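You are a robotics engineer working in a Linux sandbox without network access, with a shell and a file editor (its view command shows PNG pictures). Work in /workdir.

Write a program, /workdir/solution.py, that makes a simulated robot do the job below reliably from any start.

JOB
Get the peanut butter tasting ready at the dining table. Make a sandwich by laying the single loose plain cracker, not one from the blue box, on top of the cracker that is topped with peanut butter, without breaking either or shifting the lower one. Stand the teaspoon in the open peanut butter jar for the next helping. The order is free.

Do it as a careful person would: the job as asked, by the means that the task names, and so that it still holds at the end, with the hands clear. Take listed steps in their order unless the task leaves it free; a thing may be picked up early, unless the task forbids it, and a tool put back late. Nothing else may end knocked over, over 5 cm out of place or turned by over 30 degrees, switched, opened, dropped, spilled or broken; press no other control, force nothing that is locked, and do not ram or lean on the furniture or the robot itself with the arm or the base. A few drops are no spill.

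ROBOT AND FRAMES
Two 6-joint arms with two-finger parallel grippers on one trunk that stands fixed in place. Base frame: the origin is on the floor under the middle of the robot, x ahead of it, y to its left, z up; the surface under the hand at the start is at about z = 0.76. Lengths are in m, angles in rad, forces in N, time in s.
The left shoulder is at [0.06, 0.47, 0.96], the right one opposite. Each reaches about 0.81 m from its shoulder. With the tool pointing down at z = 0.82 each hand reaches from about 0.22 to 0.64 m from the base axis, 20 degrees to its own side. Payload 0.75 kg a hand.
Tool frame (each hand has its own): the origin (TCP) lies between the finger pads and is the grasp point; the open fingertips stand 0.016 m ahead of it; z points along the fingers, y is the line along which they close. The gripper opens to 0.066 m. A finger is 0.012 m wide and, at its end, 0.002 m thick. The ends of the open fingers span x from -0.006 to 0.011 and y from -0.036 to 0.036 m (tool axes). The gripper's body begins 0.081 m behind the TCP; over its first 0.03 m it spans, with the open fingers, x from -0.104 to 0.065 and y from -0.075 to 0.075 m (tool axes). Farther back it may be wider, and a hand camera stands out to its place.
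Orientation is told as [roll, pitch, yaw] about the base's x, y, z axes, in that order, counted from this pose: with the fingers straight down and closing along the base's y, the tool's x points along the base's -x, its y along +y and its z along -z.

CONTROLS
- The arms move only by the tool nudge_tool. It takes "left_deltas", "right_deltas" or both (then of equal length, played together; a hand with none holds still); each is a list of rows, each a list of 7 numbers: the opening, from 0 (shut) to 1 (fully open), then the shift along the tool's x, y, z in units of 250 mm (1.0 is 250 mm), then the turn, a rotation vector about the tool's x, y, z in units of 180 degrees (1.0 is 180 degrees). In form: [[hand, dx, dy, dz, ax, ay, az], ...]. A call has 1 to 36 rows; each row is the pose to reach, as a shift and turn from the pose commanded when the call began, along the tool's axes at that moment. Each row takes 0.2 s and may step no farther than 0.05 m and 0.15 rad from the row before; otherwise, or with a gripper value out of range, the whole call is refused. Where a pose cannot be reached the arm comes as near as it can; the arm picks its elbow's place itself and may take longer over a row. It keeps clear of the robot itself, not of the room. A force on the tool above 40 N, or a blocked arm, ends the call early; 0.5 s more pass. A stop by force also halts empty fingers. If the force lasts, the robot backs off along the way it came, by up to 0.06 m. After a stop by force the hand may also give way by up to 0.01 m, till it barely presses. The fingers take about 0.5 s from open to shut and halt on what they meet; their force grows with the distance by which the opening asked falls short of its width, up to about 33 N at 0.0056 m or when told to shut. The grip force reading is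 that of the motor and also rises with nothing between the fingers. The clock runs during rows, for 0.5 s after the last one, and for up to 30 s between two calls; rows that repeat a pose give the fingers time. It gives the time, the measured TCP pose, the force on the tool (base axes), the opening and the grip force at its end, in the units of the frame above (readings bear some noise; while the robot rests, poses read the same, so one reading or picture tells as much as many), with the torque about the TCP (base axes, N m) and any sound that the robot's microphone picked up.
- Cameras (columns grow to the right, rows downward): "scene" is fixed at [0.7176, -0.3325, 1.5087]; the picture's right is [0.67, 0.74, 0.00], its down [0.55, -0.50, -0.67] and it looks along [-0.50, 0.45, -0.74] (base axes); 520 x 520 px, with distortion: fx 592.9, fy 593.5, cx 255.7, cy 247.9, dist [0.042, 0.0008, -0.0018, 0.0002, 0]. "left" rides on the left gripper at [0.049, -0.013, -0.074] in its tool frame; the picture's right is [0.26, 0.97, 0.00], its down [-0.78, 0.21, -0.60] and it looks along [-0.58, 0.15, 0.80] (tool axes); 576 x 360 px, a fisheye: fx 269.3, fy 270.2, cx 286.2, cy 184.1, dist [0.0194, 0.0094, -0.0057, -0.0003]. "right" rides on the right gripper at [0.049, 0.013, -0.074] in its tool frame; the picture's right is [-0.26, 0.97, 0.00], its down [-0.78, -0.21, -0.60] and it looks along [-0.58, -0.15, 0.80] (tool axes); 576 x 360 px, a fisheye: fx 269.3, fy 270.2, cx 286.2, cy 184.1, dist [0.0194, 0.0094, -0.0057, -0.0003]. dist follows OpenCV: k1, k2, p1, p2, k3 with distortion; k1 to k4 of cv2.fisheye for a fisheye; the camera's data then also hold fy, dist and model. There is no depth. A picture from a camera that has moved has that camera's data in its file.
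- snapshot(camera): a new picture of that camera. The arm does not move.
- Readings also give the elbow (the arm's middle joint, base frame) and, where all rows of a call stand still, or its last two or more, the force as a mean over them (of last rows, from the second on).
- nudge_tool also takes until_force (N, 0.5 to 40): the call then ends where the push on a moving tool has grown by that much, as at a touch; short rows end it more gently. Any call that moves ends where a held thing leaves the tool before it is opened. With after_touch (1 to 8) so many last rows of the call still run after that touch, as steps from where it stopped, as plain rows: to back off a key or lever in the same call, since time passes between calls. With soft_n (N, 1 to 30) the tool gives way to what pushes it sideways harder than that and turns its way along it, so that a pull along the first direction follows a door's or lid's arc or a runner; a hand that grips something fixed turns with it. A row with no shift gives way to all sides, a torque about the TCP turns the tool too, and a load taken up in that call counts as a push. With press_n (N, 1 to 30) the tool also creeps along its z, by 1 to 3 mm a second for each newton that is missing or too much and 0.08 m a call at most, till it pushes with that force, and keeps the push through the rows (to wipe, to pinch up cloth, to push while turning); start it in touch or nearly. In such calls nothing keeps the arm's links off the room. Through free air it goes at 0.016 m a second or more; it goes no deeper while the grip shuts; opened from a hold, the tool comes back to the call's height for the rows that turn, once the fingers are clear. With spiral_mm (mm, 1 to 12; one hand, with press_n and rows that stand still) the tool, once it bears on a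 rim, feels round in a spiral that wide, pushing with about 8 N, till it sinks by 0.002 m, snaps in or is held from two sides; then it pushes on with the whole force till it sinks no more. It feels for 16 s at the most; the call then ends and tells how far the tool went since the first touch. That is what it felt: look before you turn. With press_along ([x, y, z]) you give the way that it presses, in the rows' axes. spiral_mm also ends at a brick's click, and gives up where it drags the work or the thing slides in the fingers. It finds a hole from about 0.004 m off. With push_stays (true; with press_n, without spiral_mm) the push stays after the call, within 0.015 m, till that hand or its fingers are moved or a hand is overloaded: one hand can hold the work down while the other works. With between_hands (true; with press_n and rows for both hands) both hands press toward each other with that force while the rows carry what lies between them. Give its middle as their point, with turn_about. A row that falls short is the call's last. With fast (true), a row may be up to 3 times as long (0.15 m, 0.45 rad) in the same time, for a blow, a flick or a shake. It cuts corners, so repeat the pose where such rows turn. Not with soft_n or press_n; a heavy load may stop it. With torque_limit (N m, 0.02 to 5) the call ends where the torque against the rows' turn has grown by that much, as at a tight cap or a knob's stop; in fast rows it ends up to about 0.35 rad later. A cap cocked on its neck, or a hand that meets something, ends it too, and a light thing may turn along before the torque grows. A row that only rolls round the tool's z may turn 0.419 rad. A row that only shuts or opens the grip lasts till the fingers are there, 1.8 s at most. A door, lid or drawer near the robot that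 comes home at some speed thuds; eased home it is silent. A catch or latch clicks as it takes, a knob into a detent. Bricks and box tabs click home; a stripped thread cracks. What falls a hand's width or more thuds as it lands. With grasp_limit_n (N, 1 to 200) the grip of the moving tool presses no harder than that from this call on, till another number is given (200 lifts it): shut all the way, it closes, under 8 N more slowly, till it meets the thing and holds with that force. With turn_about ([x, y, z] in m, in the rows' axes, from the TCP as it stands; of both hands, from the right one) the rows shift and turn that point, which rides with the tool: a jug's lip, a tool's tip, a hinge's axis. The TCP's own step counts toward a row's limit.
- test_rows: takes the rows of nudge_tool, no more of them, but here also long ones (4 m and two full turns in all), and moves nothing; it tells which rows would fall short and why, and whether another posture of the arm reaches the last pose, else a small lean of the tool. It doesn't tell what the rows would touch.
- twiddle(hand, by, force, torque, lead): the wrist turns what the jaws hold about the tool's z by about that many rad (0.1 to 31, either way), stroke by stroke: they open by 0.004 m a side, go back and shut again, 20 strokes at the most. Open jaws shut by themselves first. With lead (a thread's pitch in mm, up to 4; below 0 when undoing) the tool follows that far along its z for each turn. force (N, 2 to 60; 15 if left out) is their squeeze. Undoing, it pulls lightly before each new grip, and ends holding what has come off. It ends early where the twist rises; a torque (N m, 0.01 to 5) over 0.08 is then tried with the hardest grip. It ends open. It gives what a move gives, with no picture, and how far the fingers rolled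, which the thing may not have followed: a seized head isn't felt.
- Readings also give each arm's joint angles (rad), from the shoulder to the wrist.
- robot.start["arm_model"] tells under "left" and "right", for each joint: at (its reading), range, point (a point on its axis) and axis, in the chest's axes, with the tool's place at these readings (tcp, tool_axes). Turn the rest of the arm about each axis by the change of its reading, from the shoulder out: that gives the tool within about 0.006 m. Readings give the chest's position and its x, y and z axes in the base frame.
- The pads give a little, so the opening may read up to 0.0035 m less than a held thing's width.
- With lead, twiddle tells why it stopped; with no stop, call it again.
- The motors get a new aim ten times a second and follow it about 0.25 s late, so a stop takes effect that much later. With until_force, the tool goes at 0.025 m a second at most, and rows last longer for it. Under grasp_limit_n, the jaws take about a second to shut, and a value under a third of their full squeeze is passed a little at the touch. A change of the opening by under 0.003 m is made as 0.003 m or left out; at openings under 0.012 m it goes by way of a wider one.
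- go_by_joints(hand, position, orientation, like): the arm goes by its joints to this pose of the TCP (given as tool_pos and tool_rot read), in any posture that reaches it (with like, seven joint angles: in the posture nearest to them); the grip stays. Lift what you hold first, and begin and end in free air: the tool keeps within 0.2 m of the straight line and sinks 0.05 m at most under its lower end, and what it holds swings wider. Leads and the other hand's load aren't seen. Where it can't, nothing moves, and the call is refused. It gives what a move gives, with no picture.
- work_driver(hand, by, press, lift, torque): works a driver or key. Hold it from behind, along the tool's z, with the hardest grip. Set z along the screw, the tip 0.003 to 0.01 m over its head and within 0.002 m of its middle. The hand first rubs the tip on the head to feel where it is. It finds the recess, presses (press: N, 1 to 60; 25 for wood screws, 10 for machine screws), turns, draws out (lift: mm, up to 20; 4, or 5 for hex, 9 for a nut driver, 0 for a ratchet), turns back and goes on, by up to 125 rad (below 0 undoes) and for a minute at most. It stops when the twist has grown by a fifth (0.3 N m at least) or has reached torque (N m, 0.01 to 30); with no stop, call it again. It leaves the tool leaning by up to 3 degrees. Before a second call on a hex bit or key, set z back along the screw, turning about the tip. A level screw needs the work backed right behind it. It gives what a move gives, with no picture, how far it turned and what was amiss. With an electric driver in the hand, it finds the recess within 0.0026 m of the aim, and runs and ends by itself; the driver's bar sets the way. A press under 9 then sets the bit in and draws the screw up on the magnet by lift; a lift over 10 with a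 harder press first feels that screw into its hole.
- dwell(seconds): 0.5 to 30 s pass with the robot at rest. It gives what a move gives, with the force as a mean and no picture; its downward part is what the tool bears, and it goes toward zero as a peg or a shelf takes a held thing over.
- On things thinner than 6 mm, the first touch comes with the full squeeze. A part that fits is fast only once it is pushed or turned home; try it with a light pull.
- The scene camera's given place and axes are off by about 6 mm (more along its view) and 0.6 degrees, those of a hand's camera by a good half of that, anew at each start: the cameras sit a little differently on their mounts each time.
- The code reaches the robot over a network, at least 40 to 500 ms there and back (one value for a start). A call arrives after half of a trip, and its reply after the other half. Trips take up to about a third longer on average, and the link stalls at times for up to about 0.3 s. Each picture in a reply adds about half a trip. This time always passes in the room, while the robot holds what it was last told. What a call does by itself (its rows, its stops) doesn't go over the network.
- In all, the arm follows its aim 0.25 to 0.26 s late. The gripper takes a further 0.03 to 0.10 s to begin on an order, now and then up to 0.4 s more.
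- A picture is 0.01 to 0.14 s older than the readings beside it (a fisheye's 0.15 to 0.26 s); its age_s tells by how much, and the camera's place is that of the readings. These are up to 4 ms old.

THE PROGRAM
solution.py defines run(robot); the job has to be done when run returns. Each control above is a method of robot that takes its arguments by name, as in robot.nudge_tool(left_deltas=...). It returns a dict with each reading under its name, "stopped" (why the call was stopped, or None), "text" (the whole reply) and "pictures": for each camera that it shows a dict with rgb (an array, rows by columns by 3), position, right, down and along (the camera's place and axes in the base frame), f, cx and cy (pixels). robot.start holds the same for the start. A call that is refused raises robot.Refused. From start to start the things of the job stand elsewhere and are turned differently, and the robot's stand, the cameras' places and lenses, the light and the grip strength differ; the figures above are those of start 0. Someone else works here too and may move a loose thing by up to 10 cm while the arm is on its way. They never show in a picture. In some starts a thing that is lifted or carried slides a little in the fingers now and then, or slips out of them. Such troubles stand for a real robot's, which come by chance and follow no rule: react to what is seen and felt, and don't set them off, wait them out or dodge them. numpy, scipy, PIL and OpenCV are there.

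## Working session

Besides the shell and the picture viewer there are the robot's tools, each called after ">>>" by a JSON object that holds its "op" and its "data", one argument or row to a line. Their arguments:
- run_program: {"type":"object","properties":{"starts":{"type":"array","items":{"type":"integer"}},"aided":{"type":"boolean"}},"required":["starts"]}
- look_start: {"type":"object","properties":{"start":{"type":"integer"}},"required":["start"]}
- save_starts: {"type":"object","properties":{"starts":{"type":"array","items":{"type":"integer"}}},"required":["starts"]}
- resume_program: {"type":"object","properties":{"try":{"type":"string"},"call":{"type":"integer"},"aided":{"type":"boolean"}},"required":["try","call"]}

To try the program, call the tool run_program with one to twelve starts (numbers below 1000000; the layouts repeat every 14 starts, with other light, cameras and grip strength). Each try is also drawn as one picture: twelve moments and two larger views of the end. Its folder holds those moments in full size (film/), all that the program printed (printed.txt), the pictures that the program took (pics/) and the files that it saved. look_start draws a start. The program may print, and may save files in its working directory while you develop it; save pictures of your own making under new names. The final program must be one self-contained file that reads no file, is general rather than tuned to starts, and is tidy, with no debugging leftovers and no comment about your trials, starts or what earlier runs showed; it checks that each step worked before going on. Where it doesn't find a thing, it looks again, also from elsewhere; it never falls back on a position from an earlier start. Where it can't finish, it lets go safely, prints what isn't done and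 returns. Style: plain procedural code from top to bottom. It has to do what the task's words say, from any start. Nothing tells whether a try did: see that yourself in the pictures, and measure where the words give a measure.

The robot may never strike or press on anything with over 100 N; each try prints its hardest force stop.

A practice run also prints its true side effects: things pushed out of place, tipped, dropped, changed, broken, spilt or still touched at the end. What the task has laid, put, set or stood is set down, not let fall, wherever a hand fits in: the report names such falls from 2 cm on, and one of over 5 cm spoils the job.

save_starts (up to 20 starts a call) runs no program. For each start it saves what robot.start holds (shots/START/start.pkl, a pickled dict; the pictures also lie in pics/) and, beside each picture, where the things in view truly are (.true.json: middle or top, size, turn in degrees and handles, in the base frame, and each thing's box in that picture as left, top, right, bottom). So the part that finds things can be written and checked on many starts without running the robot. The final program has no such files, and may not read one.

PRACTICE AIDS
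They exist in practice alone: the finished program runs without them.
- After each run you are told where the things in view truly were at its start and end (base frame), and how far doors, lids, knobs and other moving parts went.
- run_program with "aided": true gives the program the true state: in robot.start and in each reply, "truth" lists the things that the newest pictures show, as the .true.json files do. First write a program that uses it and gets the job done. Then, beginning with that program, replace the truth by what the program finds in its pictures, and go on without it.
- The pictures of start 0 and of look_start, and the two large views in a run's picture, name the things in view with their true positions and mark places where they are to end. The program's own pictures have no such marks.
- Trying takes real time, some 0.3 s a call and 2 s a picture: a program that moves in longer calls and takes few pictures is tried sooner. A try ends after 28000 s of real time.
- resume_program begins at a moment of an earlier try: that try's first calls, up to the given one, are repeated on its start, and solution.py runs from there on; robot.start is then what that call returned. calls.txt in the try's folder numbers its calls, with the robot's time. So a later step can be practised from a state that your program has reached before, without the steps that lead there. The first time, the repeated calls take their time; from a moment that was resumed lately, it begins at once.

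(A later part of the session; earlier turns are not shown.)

View /workdir/pics/a.png

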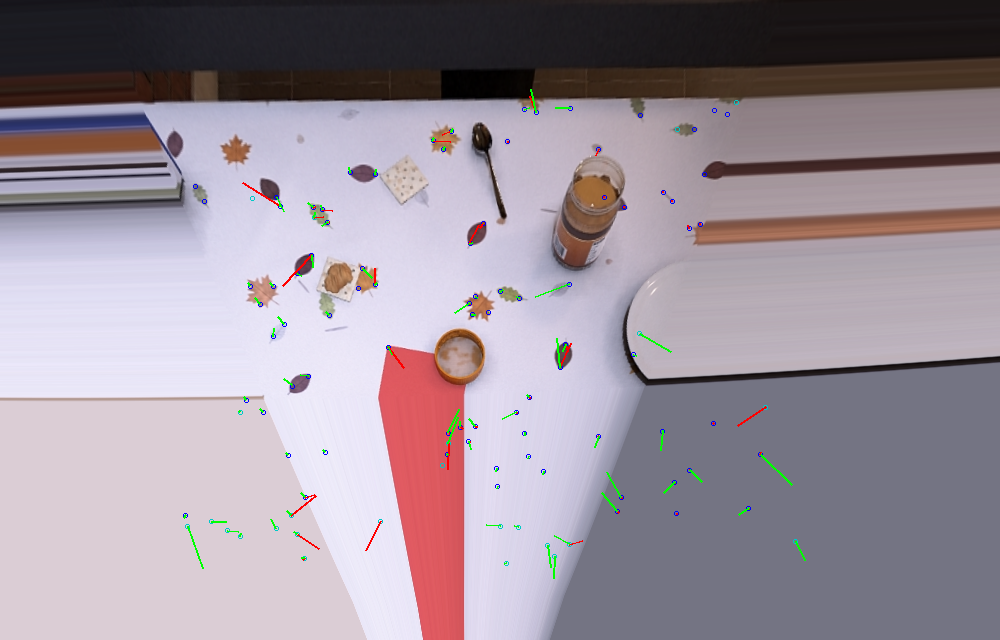

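```bash
cd /workdir/dev; wc -l p*.py devwrap.py; cat p0_head.py p1_map.py
```

```text
  125 p0_head.py
  161 p1_map.py
  207 p2_arm.py
  196 p3_plan.py
  209 p4_find.py
  339 p5_job.py
   43 devwrap.py
 1280 total
import cv2
import numpy as np
from scipy.optimize import least_squares, minimize
from scipy.spatial.distance import cdist
from scipy.spatial.transform import Rotation

TABLE = 0.76
UP = np.array([0.0, 0.0, 1.0])
HANDS = ("left", "right")
OTHER = dict(left="right", right="left")
JOINTS = [0, 1, 3, 4, 5, 6]              # the six moving joints among the seven readings
FULL_OPEN = 0.066
TIP = np.array([0.0037, 0.0, 0.016])     # middle of the fingertips in the tool frame
WRIST = np.array([0.0, 0.0, -0.2])       # where the three wrist axes meet, in the tool frame

S = {}                                   # the robot, its last reply, the map, the arms, the things


# ---------------------------------------------------------------- geometry

def rotv(w):
    return cv2.Rodrigues(np.asarray(w, float))[0]


def vrot(R):
    v = np.array([R[2, 1] - R[1, 2], R[0, 2] - R[2, 0], R[1, 0] - R[0, 1]]) / 2
    sine, cosine = np.linalg.norm(v), (np.trace(R) - 1) / 2
    if cosine < -0.9:
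        return Rotation.from_matrix(R).as_rotvec()
    return v * np.arctan2(sine, cosine) / max(sine, 1e-12)


def cross(a, b):
    return a[..., [1, 2, 0]] * b[..., [2, 0, 1]] - a[..., [2, 0, 1]] * b[..., [1, 2, 0]]


def wrap(angle, period=2 * np.pi):
    return (angle + period / 2) % period - period / 2


def tidy_rotation(M):
    return Rotation.from_matrix(M).as_matrix()


def heading(yaw):
    return np.array([np.cos(yaw), np.sin(yaw), 0.0])


def tool_axes(yaw, lean=0.0):
    """Fingers down with the camera looking toward yaw; lean swings the fingers that way."""
    return rotv(yaw * UP) @ rotv([0, -lean, 0]) @ np.diag([-1.0, 1.0, -1.0])


def camera_of(picture):
    axes = np.array([picture["right"], picture["down"], picture["along"]]).T
    return dict(p=np.array(picture["position"], float), R=tidy_rotation(axes),
                f=np.array([picture["f"], picture["fy"]]), c=np.array([picture["cx"], picture["cy"]]),
                dist=np.array(picture["dist"]), fisheye=picture["model"] == "fisheye",
                rgb=picture["rgb"].astype(np.float32))


def shifted(cam, x):
    return dict(cam, p=cam["p"] + x[:3], R=rotv(x[3:]) @ cam["R"])


def project(cam, points):
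    X = (np.asarray(points, float) - cam["p"]) @ cam["R"]
    k = cam["dist"]
    if cam["fisheye"]:
        r = np.hypot(X[..., 0], X[..., 1]) + 1e-12
        t = np.arctan2(r, X[..., 2])
        t2 = np.minimum(t, 1.4) ** 2
        xy = X[..., :2] * (t * (1 + t2 * (k[0] + t2 * (k[1] + t2 * (k[2] + t2 * k[3])))) / r)[..., None]
    else:
        z = np.maximum(X[..., 2], 1e-3)
        x, y = X[..., 0] / z, X[..., 1] / z
        r2 = np.minimum(x * x + y * y, 2.0)
        g = 1 + r2 * (k[0] + r2 * (k[1] + r2 * k[4]))
        xy = np.stack([x * g + 2 * k[2] * x * y + k[3] * (r2 + 2 * x * x),
                       y * g + 2 * k[3] * x * y + k[2] * (r2 + 2 * y * y)], -1)
    return xy * cam["f"] + cam["c"]


def in_picture(cam, uv):
    rows, cols = cam["rgb"].shape[:2]
    inside = (uv[..., 0] > 1) & (uv[..., 0] < cols - 2) & (uv[..., 1] > 1) & (uv[..., 1] < rows - 2)
    if cam["fisheye"]:
        inside &= np.linalg.norm((uv - cam["c"]) / cam["f"], axis=-1) < 1.08
    return inside


def rays_to(cam, points):
    d = points - cam["p"]
    return d / np.linalg.norm(d, axis=1, keepdims=True) @ cam["R"]


def top_view(cam, win, z, image=None):
    """The picture as seen from straight above on the level z: rows along x, columns along y."""
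    x0, y0, nx, ny, res = win
    X, Y = np.meshgrid(x0 + res * np.arange(nx), y0 + res * np.arange(ny), indexing="ij")
    uv = project(cam, np.stack([X, Y, np.full_like(X, z)], -1)).astype(np.float32)
    image = cam["rgb"] if image is None else image
    view = cv2.remap(image, uv[..., 0], uv[..., 1], cv2.INTER_LINEAR, borderMode=cv2.BORDER_REPLICATE)
    return view, in_picture(cam, uv)


def sample(image, uv):
    flat = uv.reshape(-1, uv.shape[-2], 2).astype(np.float32)
    parts = [cv2.remap(image, flat[i:i + 30000], None, cv2.INTER_LINEAR, borderMode=cv2.BORDER_REPLICATE)
             for i in range(0, len(flat), 30000)]
    return np.concatenate(parts).reshape(uv.shape[:-1] + image.shape[2:])


def blur(image, sigma):
    return cv2.GaussianBlur(image, (0, 0), sigma)


def disc(radius):
    return cv2.getStructuringElement(cv2.MORPH_ELLIPSE, (2 * radius + 1, 2 * radius + 1))


def ramp(value, low, high):
    return np.clip((value - low) / (high - low), 0, 1)


# ---------------------------------------------------------------- where a camera truly is
# The joint readings are some degrees off, so every hand picture is matched with a map of the
# print on the table, which is made from the first pictures.

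MAP = (0.05, -0.75, 640, 1000, 0.0015)
PATCH = 14


def print_view(cam):
    view, seen = top_view(cam, MAP, TABLE)
    grey = np.log(0.6 * view[..., 2] + 0.4 * view[..., 1] + 25)
    return (blur(grey, 0.8) - blur(grey, 3.5)) * seen, seen, view


def map_points(cells):
    return np.c_[MAP[0] + MAP[4] * cells[:, 0], MAP[1] + MAP[4] * cells[:, 1], np.full(len(cells), TABLE)]


def steep(cam, points, least):
    return cam["p"][2] - TABLE > least * np.linalg.norm(points - cam["p"], axis=1)


def add_marks(marks, cam):
    """The marks, and with them the spots on the cloth that this picture shows beyond them."""
    detail, seen, view = print_view(cam)
    light = view.mean(2)
    cloth = ((light > 0.45 * np.percentile(light[seen], 85)) & seen).astype(np.uint8)
    cloth = cv2.erode(cv2.morphologyEx(cloth, cv2.MORPH_CLOSE, disc(11)) * seen, disc(12))
    corner = blur(cv2.cornerMinEigenVal(detail, 9), 3) * cloth
    peaks = np.argwhere((corner == cv2.dilate(corner, disc(8))) & (corner > 2.5 * np.median(corner[cloth > 0])))
    marks = list(marks)
    for i, j in peaks[steep(cam, map_points(peaks), 0.45)]:
        if min(i, j, MAP[2] - i, MAP[3] - j) > 60 and all(np.hypot(i - a, j - b) > 9 for a, b, _ in marks):
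            marks.append((i, j, detail[i - PATCH:i + PATCH + 1, j - PATCH:j + PATCH + 1].copy()))
    return marks


def mark_points(marks):
    return map_points(np.array([mark[:2] for mark in marks]).reshape(-1, 2))


def match_marks(marks, cam, reach, least):
    """The numbers of the marks that are found, the camera's rays to them, and their likeness."""
    detail, seen, _ = print_view(cam)
    found, span = [], PATCH + reach
    for k in np.flatnonzero(steep(cam, mark_points(marks), 0.33)):
        i, j, patch = marks[k]
        if not seen[i, j]:
            continue
        s = cv2.matchTemplate(detail[i - span:i + span + 1, j - span:j + span + 1], patch, cv2.TM_CCOEFF_NORMED)
        a, b = np.array(np.unravel_index(np.argmax(s[1:-1, 1:-1]), (2 * reach - 1,) * 2)) + 1
        if s[a, b] > least and s[a, b] == s.max():
            fine = [np.clip((hi - lo) / (4 * s[a, b] - 2 * hi - 2 * lo + 1e-9), -1, 1)
                    for lo, hi in ((s[a - 1, b], s[a + 1, b]), (s[a, b - 1], s[a, b + 1]))]
            found.append([k, i + a + fine[0] - reach, j + b + fine[1] - reach, s[a, b]])
    found = np.array(found).reshape(-1, 4)
    return found[:, 0].astype(int), rays_to(cam, map_points(found[:, 1:3])), found[:, 3]


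def landing(cam, rays):
    """Where the rays meet the table, and the error that is to be expected there."""
    d = rays @ cam["R"].T
    height = cam["p"][2] - TABLE
    length = height / np.maximum(-d[:, 2:], 0.05)
    return (cam["p"] + d * length)[:, :2], 0.0005 + 0.0012 * length ** 2 / height


def mark_errors(cam, points, rays):
    places, spread = landing(cam, rays)
    return (places - points[:, :2]) / spread


def locate(marks, cam, doubt):
    """The shift and turn, with the covariance doubt beforehand, that fit a picture to the map."""
    weight = np.linalg.inv(np.linalg.cholesky(doubt))
    rng = np.random.default_rng(0)
    x = np.zeros(6)

    def fit(use, start):
        return least_squares(lambda v: np.r_[mark_errors(shifted(cam, v), points[use], rays[use]).ravel(), weight @ v],
                             start, method="lm", x_scale=np.sqrt(np.diag(doubt)))

    def misses(v):
        return np.linalg.norm(mark_errors(shifted(cam, v), points, rays), axis=1)

    first = 36 if np.trace(doubt[3:, 3:]) > 0.002 else 14
    for reach, least, limit, draws in ((first, 0.5, 5.0, 40), (7, 0.6, 3.0, 12), (4, 0.65, 2.5, 8)):
        numbers, rays, like = match_marks(marks, shifted(cam, x), reach, least)
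        points = mark_points(marks)[numbers]
        if len(points) < 4:
            return None
        odds = like ** 6 / np.sum(like ** 6)
        trials = [fit(rng.choice(len(points), 3, False, odds), x).x for _ in range(draws)]
        x = min(trials, key=lambda v: np.sum(np.minimum(misses(v) / limit, 1) ** 2) + 0.1 * np.sum((weight @ v) ** 2))
        for _ in range(2):
            good = misses(x) < limit
            if good.sum() < 4:
                return None
            result = fit(good, x)
            x = result.x
    return dict(x=x, doubt=np.linalg.inv(result.jac.T @ result.jac), points=points[good], rays=rays[good])


def make_map(cams):
    """The cameras, shifted till they agree on the table, and the marks on which they then agree."""
    spreads = np.r_[[0.004] * 3, [0.01] * 3, np.tile([0.015] * 3 + [0.03] * 3, len(cams) - 1)]
    for reach in (12, 6, 4):
        marks = []
        for cam in cams:
            marks = add_marks(marks, cam)
        matches = [match_marks(marks, cam, reach, 0.65) for cam in cams]
        numbers = np.concatenate([match[0] for match in matches])

        def errors(x):
            landings = [landing(shifted(cam, v), match[1]) for cam, v, match in zip(cams, x.reshape(-1, 6), matches)]
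            places, spread = (np.concatenate(part) for part in zip(*landings))
            sums = [np.bincount(numbers, part / spread[:, 0] ** 2)[numbers] for part in (*places.T, 1)]
            return (places - np.c_[sums[0], sums[1]] / sums[2][:, None]) / spread

        def residuals(x):
            e = errors(x)
            return np.r_[x / spreads, (2 * e / (1 + np.sum(e * e, 1, keepdims=True) / (reach / 8) ** 2) ** 0.35).ravel()]

        x = np.zeros(len(spreads))
        if reach > 4:
            x = least_squares(residuals, x, x_scale=spreads, method="lm", ftol=1e-4).x
            cams = [shifted(cam, v) for cam, v in zip(cams, x.reshape(-1, 6))]
    votes = np.bincount(numbers, np.linalg.norm(errors(x), axis=1) < 1.0, len(marks))
    return cams, [mark for mark, count in zip(marks, votes) if count >= 2]


def mount_of(hand, picture):
    """The hand camera's pose in the tool frame, fitted to the outlines of the open fingertips."""
    side = 1 if hand == "right" else -1
    axes = [[-0.2562 * side, 0.9666, 0], [-0.7755, -0.2055 * side, -0.5969], [-0.577, -0.153 * side, 0.8023]]
    cam = dict(camera_of(picture), p=np.array([0.0486, 0.0129 * side, -0.0738]), R=tidy_rotation(np.array(axes).T))
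    points, along = [], []
    for s in (-1, 1):
        corners = np.array([[0.0123, s * 0.0438, -0.004], [0.0089, s * 0.033, 0.016],
                            [-0.0015, s * 0.033, 0.016], [-0.0051, s * 0.033, -0.004]])
        for a, b in zip(corners, corners[1:]):
            points += [a + t * (b - a) for t in np.linspace(0.15, 0.85, 8)]
            along += [0.01 * s * (b - a)] * 8
    points, along = np.array(points), np.array(along)

    def contrast(offsets, grey, gap):
        uv = project(cam, points - offsets)
        t = project(cam, points + along - offsets) - uv
        out = gap * t[..., ::-1] * [-1, 1] / np.linalg.norm(t, axis=-1, keepdims=True)
        return (sample(grey, uv + out) - sample(grey, uv - out)).mean(-1)

    grey = cam["rgb"].mean(2)
    steps = np.arange(-12, 13) * 0.001
    grid = np.stack(np.meshgrid(steps, steps, steps[::2]), -1).reshape(-1, 1, 3)
    offset = grid[np.argmax(contrast(grid, blur(np.sqrt(grey), 1.5), 3.0)), 0]
    sharp = blur(grey, 0.8)
    offset = minimize(lambda o: -contrast(o, sharp, 1.2), offset, method="Nelder-Mead",
                      options=dict(initial_simplex=offset + 0.0007 * np.r_[np.zeros((1, 3)), np.eye(3)], xatol=2e-5)).x
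    return cam["p"] + offset, cam["R"]
```

```bash
cd /workdir/dev; cat p2_arm.py p3_plan.py
```

```text
# ---------------------------------------------------------------- the arms

FIRST_DOUBT = np.diag(np.array([0.02] * 3 + [0.04] * 3 + [0.006] * 3) ** 2)


def new_arm(hand, start):
    model = start["arm_model"][hand]
    chest = np.array(start["chest position"])
    axis = np.array(model["axis"])[JOINTS]
    at = np.array(model["at"])[JOINTS]
    return dict(at=at, limits=np.array(model["range"])[JOINTS], point=np.array(model["point"])[JOINTS] + chest,
                axis=axis / np.linalg.norm(axis, axis=1, keepdims=True), tcp=np.array(model["tcp"]) + chest,
                R=tidy_rotation(np.array(model["tool_axes"]).T), mount=mount_of(hand, start["pictures"][hand]),
                aim=at.copy(), opening=1.0, sag=FIRST_SAG.copy(), way=np.zeros(6), seen_at=at.copy(),
                error=np.zeros(9), doubt=FIRST_DOUBT)


def forward(arm, q):
    """TCP, tool axes, Jacobian and joint places for these joint angles."""
    R, t, axes, places = np.eye(3), np.zeros(3), [], []
    for axis, point, turn in zip(arm["axis"], arm["point"], q - arm["at"]):
        axes.append(R @ axis)
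        places.append(R @ point + t)
        R = R @ rotv(axis * turn)
        t = places[-1] - R @ point
    p, axes, places = R @ arm["tcp"] + t, np.array(axes), np.array(places)
    return p, R @ arm["R"], np.r_[cross(axes, p - places).T, axes.T], places


def true_pose(hand, q=None):
    """Where the tool truly is at these readings, the present ones if none are given."""
    arm = S[hand]
    p, R = forward(arm, (joints(hand) if q is None else q) + arm["error"][:6])[:2]
    return p + arm["error"][6:], R


def solve(hand, p, R, near=None):
    """The readings at which the tool truly has this pose, with the elbow up and the wrist bent
    the usual way; None if there are none. near is a first guess."""
    arm = S[hand]
    wrist = p - arm["error"][6:] + R @ WRIST
    reach = wrist - arm["point"][1]
    if np.linalg.norm(reach) > 0.598:
        return None
    if near is None:
        near = np.array([np.arctan2(reach[1], reach[0]) * arm["axis"][0, 2], 0.0, 1.5, 0.0, 1.3, 0.0])
    q = near + arm["error"][:6]
    for _ in range(40):
        now, axes, J, _ = forward(arm, q)
        miss = np.r_[wrist - now - axes @ WRIST, vrot(R @ axes.T)]
        if np.abs(miss).max() < 2e-5:
            if wrap(q[4]) < 0:
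                q[3:] = q[3] + np.pi, -q[4], q[5] + np.pi
            q = wrap(q - arm["error"][:6])
            usable = np.all((q > arm["limits"][:, 0] + 0.06) & (q < arm["limits"][:, 1] - 0.06))
            return q if usable and q[2] > 0.4 and q[4] > 0.2 else None
        J[:3] += cross(J[3:].T, axes @ WRIST).T
        step = J.T @ np.linalg.solve(J @ J.T + 1e-5 * np.eye(6), miss)
        q = q + np.clip(step, -0.6, 0.6)
    return None


def joints(hand):
    return np.array(S["reply"][hand + "_joint angles"])[JOINTS]


def hand_camera(hand, picture):
    """The picture with its camera's true pose. The arm's errors are learnt from it on the way."""
    arm, q = S[hand], joints(hand)
    moved = np.abs(q - arm["seen_at"]).max()
    arm["doubt"] = arm["doubt"] + np.diag(np.r_[[0.001 + 0.004 * min(moved, 1)] * 6, [0.0002 + 0.001 * min(moved, 1)] * 3] ** 2)
    arm["seen_at"] = q

    def expected():
        p, R = true_pose(hand)
        return dict(camera_of(picture), p=p + R @ arm["mount"][0], R=R @ arm["mount"][1])

    cam = expected()
    p, _, J, _ = forward(arm, q + arm["error"][:6])
    J[:3] += cross(J[3:].T, cam["p"] - p).T
    J = np.c_[J, np.eye(6)[:, :3]]
    before = J @ arm["doubt"] @ J.T
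    fit = locate(S["marks"], cam, before)
    if fit:
        gain = arm["doubt"] @ J.T @ np.linalg.inv(before)
        arm["error"] = arm["error"] + gain @ fit["x"]
        arm["doubt"] = arm["doubt"] + gain @ (fit["doubt"] - before) @ gain.T
        dbg("   seen", hand, len(fit["points"]), fit["x"][:3] * 1000, np.degrees(fit["x"][3:]), "err", arm["error"] * 1000)
    else:
        dbg("   NOT located", hand)
    return dict(expected(), located=fit is not None)


def look(name):
    picture = S["robot"].snapshot(camera=name)["pictures"][name]
    return dict(S["scene"], rgb=picture["rgb"].astype(np.float32)) if name == "scene" else hand_camera(name, picture)


# A joint trails its aim by its friction and by its load. The friction's share is about the same
# everywhere; the load's share, the sag, is learnt from every move through free air.
FRICTION = np.array([0.0025, 0.0195, 0.006, 0.003, 0.0045, 0.003])
FIRST_SAG = np.array([0.0, -0.011, 0.0, 0.0, 0.0, 0.0])


def play(hand, aims, **options):
    """Send the joint aims as rows, one aim to a row."""
    arm = S[hand]
    for first in range(0, len(aims), 36):
        p0, R0 = forward(arm, arm["aim"])[:2]
        rows = []
        for aim in aims[first:first + 36]:
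            p, R = forward(arm, aim)[:2]
            rows.append([float(v) for v in (arm["opening"], *(R0.T @ (p - p0) / 0.25), *(vrot(R0.T @ R) / np.pi))])
        S["reply"] = S["robot"].nudge_tool(**{hand + "_deltas": rows}, **options)
        arm["aim"] = aim.copy()
        if S["reply"]["stopped"]:
            dbg("   STOPPED", S["reply"]["stopped"])
            arm["aim"] = joints(hand)
            return False
    return True


def follow(hand, path, speed=0.12, free=True):
    """Go through the joint postures of the path at about this speed, leading each joint."""
    arm = S[hand]
    start = before = joints(hand)
    aims = [arm["aim"]]
    for q in path:
        way = np.where(np.abs(q - before) > 0.0015, np.sign(q - before), arm["way"])
        if np.any(way != arm["way"]) and (speed < 0.1 or before is start):
            slack = before + arm["sag"] + 0.85 * way * FRICTION
            aims += list(np.linspace(aims[-1], slack, int(np.abs(slack - aims[-1]).sum() / 0.12) + 2)[1:])
        arm["way"] = way
        aim = q + arm["sag"] + way * FRICTION
        a, b = forward(arm, before), forward(arm, q)
        rows = max(np.linalg.norm(b[0] - a[0]) / (0.2 * speed), np.linalg.norm(vrot(a[1].T @ b[1])) / min(speed, 0.1),
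                   np.abs(aim - aims[-1]).max() / 0.1, np.abs(aim - aims[-1]) @ [0.7, 0.7, 0.55, 0.2, 0.2, 0.01] / 0.048,
                   np.linalg.norm(vrot(forward(arm, aim)[1] @ forward(arm, aims[-1])[1].T)) / 0.13)
        aims += list(np.linspace(aims[-1], aim, int(rows) + 2)[1:])
        before = q
    if not play(hand, aims[1:] + aims[-1:]):
        return False
    q = joints(hand)
    if free:
        slid = ((q - start) * arm["way"] > 0.002) | ((path[-1] - q) * arm["way"] > 0)
        sag = arm["aim"] - q - arm["way"] * FRICTION
        arm["sag"] = arm["sag"] + 0.6 * slid * np.clip(sag - arm["sag"], -0.02, 0.02)
    return True


def settle(hand, p, R, within=0.002, tries=3):
    """Small corrections till the tool truly has this pose. Gives what is left of the distance."""
    for _ in range(tries + 1):
        now, axes = true_pose(hand)
        off, turn = np.linalg.norm(now - p), np.linalg.norm(vrot(axes.T @ R))
        dbg("   settle", (now - p) * 1000, np.degrees(vrot(axes @ R.T)), S["reply"][hand + "_contact_force"])
        q = solve(hand, p, R, joints(hand))
        if (off < within and turn < 8 * within) or q is None or _ == tries:
            break
        follow(hand, [q], speed=0.05)
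    return off


def line(hand, p, R, start=None):
    """Joint postures along the straight line to this pose; None if it cannot be followed."""
    q = joints(hand) if start is None else start
    p0, R0 = true_pose(hand, q)
    turn = vrot(R0.T @ R)
    steps = int(max(np.linalg.norm(p - p0) / 0.015, np.linalg.norm(turn) / 0.09)) + 1
    path = []
    for t in np.arange(1, steps + 1) / steps:
        nxt = solve(hand, p0 + t * (p - p0), R0 @ rotv(t * turn), q)
        if nxt is None or np.abs(nxt - q).max() > 0.45:
            return None
        path.append(nxt)
        q = nxt
    return path


def set_grip(hand, width, rows=4, **options):
    """Open or shut the fingers where the hand is. Gives the opening that they reach."""
    S[hand]["opening"] = float(np.clip(width / FULL_OPEN, 0, 1))
    play(hand, [S[hand]["aim"]] * rows, **options)
    return S["reply"][hand + "_opening"]


def set_up(robot):
    S.clear()
    S.update(robot=robot, reply=robot.start, things={}, edge=AREA[2])
    pictures = robot.start["pictures"]
    for hand in HANDS:
        S[hand] = new_arm(hand, robot.start)
    S["scene"] = camera_of(pictures["scene"])
    S["marks"] = add_marks([], S["scene"])
    S["first"] = [hand_camera(hand, pictures[hand]) for hand in HANDS]
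    return [S["scene"]] + S["first"]


def remap(scene, pictures):
    cams = [camera_of(scene)] + [hand_camera(hand, pictures[hand]) for hand in HANDS] + S["first"]
    cams, S["marks"] = make_map([cam for cam in cams if cam.get("located", True)])
    S["scene"] = cams[0]
    for hand in HANDS:
        S[hand]["doubt"] = S[hand]["doubt"] + FIRST_DOUBT / 9
    return [S["scene"]] + [hand_camera(hand, pictures[hand]) for hand in HANDS]


# ---------------------------------------------------------------- keeping clear

JAR_RADIUS, JAR_HEIGHT = 0.036, 0.096
CRACKER = 0.053                          # side of a cracker
DOLLOP_HEIGHT = 0.016                    # top of the peanut butter on the lower cracker
SPOON_HALF = 0.07                        # half the spoon's length
PLATFORM = (0.18, 0.832)                 # front and top of the plate on which the arms stand

BODY = np.array([(x, y, z) for x in np.linspace(-0.104, 0.065, 6) for y in np.linspace(-0.075, 0.075, 5)
                 for z in (-0.081, -0.12)])
FINGER = np.array([(x, y, z) for z, thick, x0, x1 in ((0.016, 0.002, -0.002, 0.009), (-0.004, 0.011, -0.005, 0.013),
                                                      (-0.03, 0.03, -0.012, 0.02), (-0.055, 0.04, -0.02, 0.025))
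                   for x in (x0, x1) for y in (0, thick)])
NOTHING = np.zeros((0, 3))


def arm_shape(hand, q, width, load=NOTHING):
    """Balls that cover fingers and load, then the gripper's body, then the arm: middles and radii."""
    arm = S[hand]
    p, R, _, places = forward(arm, q + arm["error"][:6])
    finger = FINGER + [0, width / 2, 0]
    tool = np.r_[finger, finger * [1, -1, 1], load, BODY]
    links = np.r_[np.linspace(p + R @ WRIST * 0.65, places[4], 3), np.linspace(places[4], places[2], 7)[1:]]
    return np.r_[p + tool @ R.T, links] + arm["error"][6:], np.r_[np.zeros(len(tool)), np.full(len(links), 0.04)]


def obstacles(but):
    """The things on the table as upright cylinders: x, y, radius and height."""
    things = {name: pose for name, pose in S["things"].items() if name not in but}
    sizes = dict(jar=(JAR_RADIUS, JAR_HEIGHT), plain=(0.034, 0.005), topped=(0.034, DOLLOP_HEIGHT),
                 sandwich=(0.038, 0.028), stood=(0.052, 0.14))
    rows = [(*things[name][:2], *sizes[name]) for name in sizes if name in things]
    if "spoon" in things:
        rows += [(*(things["spoon"][:2] + u * heading(things["spoon"][2])[:2]), radius, 0.014)
                 for u, radius in ((-0.06, 0.01), (-0.04, 0.01), (-0.02, 0.01), (0.0, 0.01), (0.03, 0.015), (0.055, 0.015))]
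    return np.array(rows).reshape(-1, 4)


def clearance(hand, q, width, load=NOTHING, but=()):
    """The least gap between this arm and the table, the things, the platform and the other arm."""
    points, radii = arm_shape(hand, q, width, load)
    x, _, z = points.T
    things = obstacles(but)
    aside = np.linalg.norm(points[:, None, :2] - things[:, :2], axis=2) - things[:, 2]
    gaps = np.maximum(aside, z[:, None] - TABLE - things[:, 3]).min(1, initial=1.0)
    gaps = np.minimum(gaps, np.maximum(x - PLATFORM[0], z - PLATFORM[1]))
    body = 2 * len(FINGER) + len(load)
    gaps[body:] = np.minimum(gaps[body:], z[body:] - TABLE - 0.02)
    others, other_radii = S[OTHER[hand]]["shape"]
    gaps = np.minimum(gaps, (cdist(points, others) - other_radii).min(1) - 0.04)
    return (gaps - radii).min()


def strain(hand, q):
    """How awkward a posture is: stretched, near a joint's end, or out among the things at the table's right."""
    limits = S[hand]["limits"]
    ends = np.minimum(q - limits[:, 0], limits[:, 1] - q).min()
    points = arm_shape(hand, q, FULL_OPEN)[0][:-6]
    inside = np.min([points[:, 0] - 0.24, S["edge"] - points[:, 1], 1.2 - points[:, 2]], axis=0).max()
    return 2 * max(0, 0.85 - q[2]) + 2 * max(0, 0.6 - q[4]) + 3 * max(0, 0.3 - ends) + 40 * max(0, inside)


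def route(hand, start, goal, width, load=NOTHING):
    """Joint postures from one posture to another, rising first and sinking last as far as it takes."""
    def raised(q, rise):
        p, R = true_pose(hand, q)
        return line(hand, p + rise * UP, R, q) if rise else []

    def lowest(q):
        return arm_shape(hand, q, width, load)[0][:, 2].min()

    need = min(0.02, clearance(hand, start, width, load) - 0.003, clearance(hand, goal, width, load) - 0.003)
    floor = min(lowest(start), lowest(goal), TABLE + 0.04) - 0.005
    rises = (0, 0.03, 0.07, 0.12, 0.18)
    ups, downs = [[raised(q, rise) for rise in rises] for q in (start, goal)]
    for i, j in sorted(np.ndindex(5, 5), key=sum):
        if ups[i] is None or downs[j] is None:
            continue
        a, b = ([start] + ups[i])[-1], ([goal] + downs[j])[-1]
        steps = int(np.max(np.abs(b - a) / [0.04, 0.04, 0.04, 0.09, 0.09, 0.09])) + 2
        path = ups[i] + list(np.linspace(a, b, steps)[1:]) + ([goal] + downs[j])[-2::-1]
        if all(lowest(q) > floor and clearance(hand, q, width, load) > need for q in path):
            return path
    return None


# ---------------------------------------------------------------- choosing how to take hold

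HOLD_AT = -0.044                         # where the spoon is held, from its middle toward the bowl
SPOON_OPEN = 0.04


def pinch_point(lean):
    """The lowest point of the leaning fingertips, in the tool frame."""
    return TIP + [0.0052 * np.sign(lean), 0, 0]


def pinch_pose(xy, yaw, lean, height=0.0):
    R = tool_axes(yaw, lean)
    return np.array([xy[0], xy[1], TABLE + height]) - R @ pinch_point(lean), R


def rate(hand, poses, width, load=NOTHING, but=()):
    """The cost of a row of poses and the postures for them; None if one is out of reach or not clear."""
    postures, q = [], None
    for p, R in poses:
        q = solve(hand, p, R, q)
        if q is None or postures and np.abs(q - postures[-1]).max() > 1.5:
            return None
        postures.append(q)
    gap = min(clearance(hand, q, width, load, but) for q in postures)
    if gap < 0.004:
        return None
    return max(strain(hand, q) for q in postures) + 50 * max(0, 0.02 - gap), postures


def cracker_grips(hand, pose, leans, height, but):
    """The ways to have the fingers at two edges of a cracker at this pose: cost, yaw, lean, postures."""
    grips = []
    for lean in leans:
        for yaw in pose[2] + np.pi / 2 * np.arange(4):
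            poses = [pinch_pose(pose, yaw, lean, height + rise) for rise in (0, 0.03)]
            rated = rate(hand, poses, FULL_OPEN, but=but)
            if rated:
                grips.append((rated[0] + (1.5 * lean if lean > 0 else -lean), yaw, lean, rated[1]))
    return sorted(grips, key=lambda grip: grip[0])


def plan_cracker(hands):
    """Hand, yaw and lean with which the plain cracker is best taken and then laid on the other."""
    plans = []
    for hand in hands:
        for lean in np.radians([0, -12, 15, -24, 28, 38]):
            lays = cracker_grips(hand, S["things"]["topped"], [lean], DOLLOP_HEIGHT, ("plain", "topped"))
            for cost, yaw, _, postures in cracker_grips(hand, S["things"]["plain"], [lean], 0, ("plain",)) if lays else []:
                cost += min(lay[0] + 0.1 * np.abs(lay[3][0] - postures[0]).max() for lay in lays)
                plans.append((cost + 0.1 * np.abs(postures[0] - joints(hand)).max(), hand, yaw, lean))
    return min(plans)[1:] if plans else None


def spoon_in_hand(lean, side):
    """The held point and the way to the bowl in the tool frame; side 1 has the bowl where the camera looks."""
    R = tool_axes(0, lean)
    return pinch_point(lean) + R.T @ UP * 0.006, R.T @ heading(0) * side


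def spoon_load(lean, side):
    held, way = spoon_in_hand(lean, side)
    return np.array([held + (u - HOLD_AT) * way + [0, v, 0]
                     for u, v in ((-0.07, 0), (0.01, 0), (0.045, -0.015), (0.045, 0.015), (0.07, 0))])


def spoon_grip_pose(spoon, lean, side, back=0.0):
    p, R = pinch_pose(spoon[:2] + HOLD_AT * heading(spoon[2])[:2], spoon[2] + np.pi * (side < 0), lean)
    return p - back * R[:, 2], R


def dip_pose(jar, lean, side, yaw, slant, height):
    """The tool's pose that has the held spoon's tip at this height over the jar's foot, bowl down."""
    held, way = spoon_in_hand(lean, side)
    R = tool_axes(yaw, lean - side * (np.pi / 2 - slant))
    tip = np.array([jar[0], jar[1], TABLE + height]) + side * 0.04 * slant * heading(yaw)
    return tip - R @ (held + (SPOON_HALF - HOLD_AT) * way), R


def spoon_dips(hand, lean, side):
    """The ways to stand the held spoon in the jar: cost, yaw, slant, postures."""
    dips = []
    for slant in np.radians([0, 10]):
        for yaw in np.radians(np.arange(0, 360, 20)):
            poses = [dip_pose(S["things"]["jar"], lean, side, yaw, slant, height) for height in (JAR_HEIGHT + 0.03, 0.005)]
            poses.append((poses[1][0] - 0.06 * poses[1][1][:, 2] + 0.01 * UP, poses[1][1]))
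            rated = rate(hand, poses, 0.025, but=("spoon",))
            if rated:
                dips.append((rated[0] + slant, yaw, slant, rated[1]))
    return sorted(dips, key=lambda dip: dip[0])


def plan_spoon(hands):
    """Hand, lean and side with which the spoon is best taken and then stood in the jar."""
    grips = []
    for hand in hands:
        for side, degrees in ((1, 36), (1, 27), (1, 18), (1, 8), (-1, -24), (-1, -14), (-1, 0), (-1, 12)):
            lean = np.radians(degrees)
            poses = [spoon_grip_pose(S["things"]["spoon"], lean, side, back) for back in (0, 0.03, 0.07)]
            rated = rate(hand, poses, SPOON_OPEN, but=("spoon",))
            if rated:
                grips.append((rated[0] + 0.6 * (0.65 - side * lean) + 0.2 * (side < 0), hand, lean, side, rated[1][0]))
    best = (np.inf, None, None, None)
    for cost, hand, lean, side, q in sorted(grips, key=lambda grip: grip[0]):
        if cost < best[0] - 0.2:
            for dip in spoon_dips(hand, lean, side):
                best = min(best, (cost + dip[0] + 0.1 * np.abs(dip[3][0] - q).max(), hand, lean, side))
    return best[1:] if best[1] else None
```

```bash
cd /workdir/dev; cat p4_find.py
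```

```text
# ---------------------------------------------------------------- finding things in pictures
# A pose is x, y and yaw. A likeness rates many poses at once, from 0 to 1, by probing the picture
# at points on the thing and just beside it.

AREA = (0.16, 0.68, -0.48, 0.36)         # the part of the table within the arms' reach
HOLES = 0.0088 * np.array([(i, j) for i in range(-2, 3) for j in range(-2, 3) if (i + j) % 2 == 0])
DOLLOP = 0.001 * np.array([23, 21, 17, 17, 20, 22, 23, 23, 22, 21, 19, 17, 17, 17, 23, 25])   # its radius all round


def probe(cam, image, poses, u, v, height):
    """The image at points given in each pose's own axes, and whether the picture shows them."""
    x, y, yaw = poses[:, :3].T[..., None].astype(np.float32)
    u, v, height = (np.asarray(a, np.float32) for a in (u, v, height))
    points = np.broadcast_arrays(x + u * np.cos(yaw) - v * np.sin(yaw), y + u * np.sin(yaw) + v * np.cos(yaw), TABLE + height)
    uv = project(cam, np.stack(points, -1))
    return sample(image, uv), in_picture(cam, uv)


def all_parts(parts, unseen):
    """Geometric mean over the parts, each a pair of values and of where these are seen."""
    means = [np.where(seen, values, unseen).mean(1) for values, seen in parts]
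    return np.prod(np.clip(means, 0.02, 1), axis=0) ** (1 / len(parts))


def spoon_height(u):
    return np.interp(u, (-0.07, 0.005, 0.025, 0.07), (0.002, 0.012, 0.011, 0.008))


def handle_contrast(cam, poses, u):
    """How much the handle, dark or glinting, stands out from the cloth on both of its sides."""
    half = np.interp(u, (-0.05, 0.005), (0.004, 0.002))
    v = np.concatenate([-0.65 * half, 0 * half, 0.65 * half, -half - 0.003, half + 0.003])
    grey, seen = probe(cam, cam["grey"], poses, np.tile(u, 5), v, np.tile(spoon_height(u), 5))
    *across, left, right = np.split(grey, 5, axis=1)
    dark = np.minimum(left, right) - np.array(across)
    glint = np.array(across) - np.maximum(left, right)
    stands_out = np.maximum(dark, np.minimum(2 * glint, dark.max(0)))
    return np.tanh(1.1 * (stands_out.mean(0) + dark.max(0))) * ramp(np.minimum(left, right), -1.5, -0.9), seen[:, :len(u)]


def spoon_likeness(cam, poses, unseen=0.1):
    turn = np.radians([35, 60, 85, 110, 135, -35, -60, -85, -110, -135, 0, 12, -12])
    edges = []
    for grow in (-0.003, 0.003):
        u = np.r_[0.046 + (0.024 + grow) * np.cos(turn), -SPOON_HALF - 1.3 * grow]
        edges.append(probe(cam, cam["grey"], poses, u, np.r_[(0.0145 + grow) * np.sin(turn), 0], spoon_height(u)))
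    rim, seen = np.tanh(1.6 * (edges[1][0] - edges[0][0])), edges[1][1]
    parts = [(rim[:, k], seen[:, k]) for k in (slice(0, 5), slice(5, 10), slice(10, 14), slice(13, 14))]
    parts[3] = (0.15 + 0.85 * parts[3][0], parts[3][1])
    parts += [handle_contrast(cam, poses, np.arange(4) * 0.007 + u) for u in (-0.063, -0.035, -0.007)]
    return all_parts(parts, unseen)


def spoon_seeds(cam, places):
    """Poses whose handle lies along a dark line through one of the places."""
    turn = np.arange(8) * np.pi / 4
    grey, seen = probe(cam, cam["grey"], places, np.r_[0, 0.008 * np.cos(turn)], np.r_[0, 0.008 * np.sin(turn)], 0.006)
    places = places[seen[:, 0] & (np.minimum(grey[:, 1:5], grey[:, 5:]).max(1) - grey[:, 0] > 0.15)]
    poses = (places[:, None] + np.outer(np.radians(np.arange(0, 360, 6)), UP)).reshape(-1, 3)
    poses[:, :2] += 0.035 * np.c_[np.cos(poses[:, 2]), np.sin(poses[:, 2])]
    if len(poses) > 4000:
        poses = poses[np.argsort(-handle_contrast(cam, poses, np.array([-0.058, -0.046, -0.022, -0.01]))[0].mean(1))[:4000]]
    return poses


def jar_likeness(cam, poses, unseen=0.1):
    to_camera = cam["p"][:2] - poses[:, :2]
    poses = np.c_[poses[:, :2], np.arctan2(to_camera[:, 1], to_camera[:, 0])]
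    side = np.arccos(np.minimum(JAR_RADIUS / np.linalg.norm(to_camera, axis=1, keepdims=True), 1))
    spread, levels = np.linspace(-0.8, 0.8, 6), np.linspace(0.008, 0.07, 6)

    def ring(image, turn, radius, height):
        return probe(cam, image, poses, radius * np.cos(turn), radius * np.sin(turn), height)

    def edge(turn, inner, outer):
        outside, seen = ring(cam["blue"], turn, *outer)
        return np.tanh(1.8 * (outside - ring(cam["blue"], turn, *inner)[0])), seen

    parts = [edge(s * side + 0 * levels, (0.032, levels), (0.039, levels)) for s in (-1, 1)]
    parts.append(edge(np.pi + (np.pi - side) * spread, (0.026, 0.074), (0.036, 0.092)))
    foot, seen = edge(side * spread, (0.034, 0.005), (0.038, 0.0))
    parts.append((0.25 + 0.75 * foot, seen))
    warm, seen = ring(cam["warm"], np.arange(9) * 2.4, 0.008 * np.sqrt(np.arange(9)), 0.073)
    parts += [(ramp(warm, 0.3, 0.65), seen)] * 2
    (inside, seen), (glass, _) = (ring(cam["warm"], side * spread, radius, 0.093) for radius in (0.028, 0.0335))
    parts += [(0.1 + 0.9 * np.tanh(4 * (inside - glass)), seen)] * 2
    (above, seen), (band, _) = (ring(cam["grey"], side * spread, 0.0355, height) for height in (0.068, 0.059))
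    parts.append((0.3 + 0.7 * np.tanh(4 * (above - band)), seen))
    warm, seen = ring(cam["warm"], side * np.tile(spread[::2] + 0.15, 2), 0.034, np.repeat([0.015, 0.04], 3))
    return all_parts(parts + [(ramp(warm, 0.0, 0.3), seen)], unseen)


def topped_likeness(cam, poses, unseen=0.1):
    turn = np.arange(16) * np.pi / 8
    (inside, _), (outside, seen) = (probe(cam, cam["blue"], poses, r * np.cos(turn), r * np.sin(turn), 0.005)
                                    for r in (DOLLOP - 0.0025, DOLLOP + 0.0025))
    outline = np.tanh(2 * (outside - inside))
    parts = [(outline * np.roll(np.abs(outline), 1, axis=1), seen)] * 2
    warm, seen = probe(cam, cam["warm"], poses, 0.65 * DOLLOP * np.cos(turn), 0.65 * DOLLOP * np.sin(turn), 0.009)
    parts.append((ramp(warm, 0.25, 0.5), seen))
    u, v = np.array([(i, j) for i in (-1, 1) for j in (-1, 1)]).T
    (hole, _), (corner, seen) = (probe(cam, cam["grey"], poses, u * r, v * r, 0.004) for r in (0.0176, 0.022))
    parts += [(ramp(corner, -0.6, -0.3), seen), (0.15 + 0.85 * np.tanh(12 * (corner - hole)), seen)]
    along = np.tile([-0.021, 0.021], 4)
    u, v = np.repeat([1, -1, 0, 0], 2), np.repeat([0, 0, 1, -1], 2)
    (crust, _), (cloth, seen) = (probe(cam, cam["warm"], poses, u * r + abs(v) * along, v * r + abs(u) * along, 0.003)
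                                 for r in (0.024, 0.03))
    return all_parts(parts + [(0.15 + 0.85 * np.tanh(12 * (crust - cloth)), seen)], unseen)


def match_holes(cam, area, height, res, yaws):
    """The pose in the area at which the plain cracker's holes fit best, and how well."""
    x0, x1, y0, y1 = np.array(area) + [-0.03, 0.03, -0.03, 0.03]
    view, seen = top_view(cam, (x0, y0, int((x1 - x0) / res), int((y1 - y0) / res), res), TABLE + height)
    grey = np.log(view[..., 1:].mean(2) + 30)
    spots = (blur(grey, 0.003 / res) - blur(grey, 0.001 / res)) * seen
    spots /= np.sqrt(blur(spots * spots, 0.005 / res) + 0.004 ** 2)
    n = int(0.03 / res)
    X, Y = np.mgrid[-n:n + 1, -n:n + 1] * res
    best = (np.zeros(3), 0.0)
    for yaw in yaws:
        U, V = X * np.cos(yaw) + Y * np.sin(yaw), Y * np.cos(yaw) - X * np.sin(yaw)
        face = (np.maximum(np.abs(U), np.abs(V)) < 0.0225).astype(np.float32)
        holes = sum(np.exp(-((U - u) ** 2 + (V - v) ** 2) / (2 * 0.0017 ** 2)) for u, v in HOLES)
        holes = ((holes - holes[face > 0].mean()) * face).astype(np.float32)
        power = np.maximum(cv2.matchTemplate(spots * spots, face, cv2.TM_CCORR), 0) + 0.05 * face.sum()
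        fit = cv2.matchTemplate(spots, holes / np.linalg.norm(holes), cv2.TM_CCORR) / np.sqrt(power)
        i, j = np.unravel_index(np.argmax(fit), fit.shape)
        if fit[i, j] > best[1]:
            best = (np.array([x0 + (i + n) * res, y0 + (j + n) * res, yaw]), float(fit[i, j]))
    return best


def area_around(near, reach):
    if near is None:
        return AREA[0], AREA[1], max(AREA[2], S.get("edge", AREA[2])), AREA[3]
    return near[0] - reach, near[0] + reach, near[1] - reach, near[1] + reach


def table_places(near, reach, step):
    x0, x1, y0, y1 = area_around(near, reach)
    return np.stack(np.meshgrid(np.arange(x0, x1, step), np.arange(y0, y1, step), [0.0]), -1).reshape(-1, 3)


def climb(likeness, poses, step):
    """The best pose near the best of these, found in ever finer steps, and its likeness."""
    moves = np.array(list(np.ndindex(3, 3, 3))) - 1.0
    for scale, keep in ((1, 60), (1, 30), (0.5, 10), (0.25, 3), (0.12, 1)):
        poses = poses[np.argsort(-likeness(poses))[:keep]]
        poses = np.unique((poses[:, None] + scale * np.array(step) * moves).reshape(-1, 3).round(6), axis=0)
    scores = likeness(poses)
    return poses[np.argmax(scores)], scores.max()


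def with_colours(cam):
    """The picture with its brightness, its blue and its warmth against the cloth, all as logarithms."""
    logs = np.log(blur(cam["rgb"], 0.6) + 8)
    view, seen = probe(cam, logs, table_places(None, 0, 0.01), [0], [0], 0)
    view = view[seen] if seen.any() else view[:, 0]
    cloth = np.median(view[view[:, 2] >= np.percentile(view[:, 2], 70)], axis=0)
    red, green, blue = np.moveaxis(logs - cloth, 2, 0)
    return dict(cam, grey=np.maximum(red, green), blue=blue.copy(), warm=np.minimum(red - blue, 2.5 * (green - blue)))


def together(likeness, cams):
    """A likeness over several pictures: the best of them, raised by what the others add."""
    return lambda poses: np.sum([likeness(cam, poses) ** 4 for cam in cams], axis=0) ** 0.25


def find_spoon(cams, near=None, reach=0.0):
    seeds = np.concatenate([spoon_seeds(cam, table_places(near, reach, 0.003)) for cam in cams] + [np.zeros((1, 3))])
    return climb(together(spoon_likeness, cams), seeds, (0.002, 0.002, 0.04))


def fit_handle(cam, spoon):
    """The spoon's pose near this one in a close-up, which may show no more than the handle."""
    slides = [(u, v, turn) for u in np.arange(-0.03, 0.031, 0.002) for v in np.arange(-0.008, 0.0081, 0.002) for turn in (-0.05, 0, 0.05)]
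    seeds = spoon + np.array(slides) @ rotv(spoon[2] * UP).T

    def likeness(poses):
        return spoon_likeness(cam, poses, 0.6) - 0.06 * ramp(np.linalg.norm(poses[:, :2] - spoon[:2], axis=1), 0.002, 0.008)

    return climb(likeness, seeds, (0.001, 0.001, 0.02))


def find_jar(cams, near=None, reach=0.0):
    return climb(together(jar_likeness, cams), table_places(near, reach, 0.005), (0.002, 0.002, 0))


def dollop_seeds(cam, places):
    """Poses at the places where something warm lies in a paler ring."""
    turn = np.arange(8) * np.pi / 4
    (warm, seen), (core, _), (ring, _) = (probe(cam, cam[image], places, r * np.cos(turn), r * np.sin(turn), 0.006)
                                          for image, r in (("warm", 0.013), ("blue", 0.013), ("blue", 0.026)))
    blob = seen.all(1) * ramp(warm, 0.25, 0.5).mean(1) ** 2 * np.tanh(2 * (ring - core)).mean(1)
    return (places[np.argsort(-blob)[:150], None] + np.outer(np.radians(np.arange(0, 360, 10)), UP)).reshape(-1, 3)


def find_topped(cams, near=None, reach=0.0):
    seeds = np.concatenate([dollop_seeds(cam, table_places(near, reach, 0.0025)) for cam in cams])
    return climb(together(topped_likeness, cams), seeds, (0.0012, 0.0012, 0.06))


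def find_plain(cams, near=None, reach=0.0, height=0.004):
    fits = [(*match_holes(cam, area_around(near, reach), height, 0.001, np.radians(np.arange(0, 90, 6))), cam) for cam in cams]
    pose, _, cam = max(fits, key=lambda fit: fit[1])
    return match_holes(cam, area_around(pose, 0.003), height, 0.0004, pose[2] + np.radians(np.arange(-4, 5)))
```

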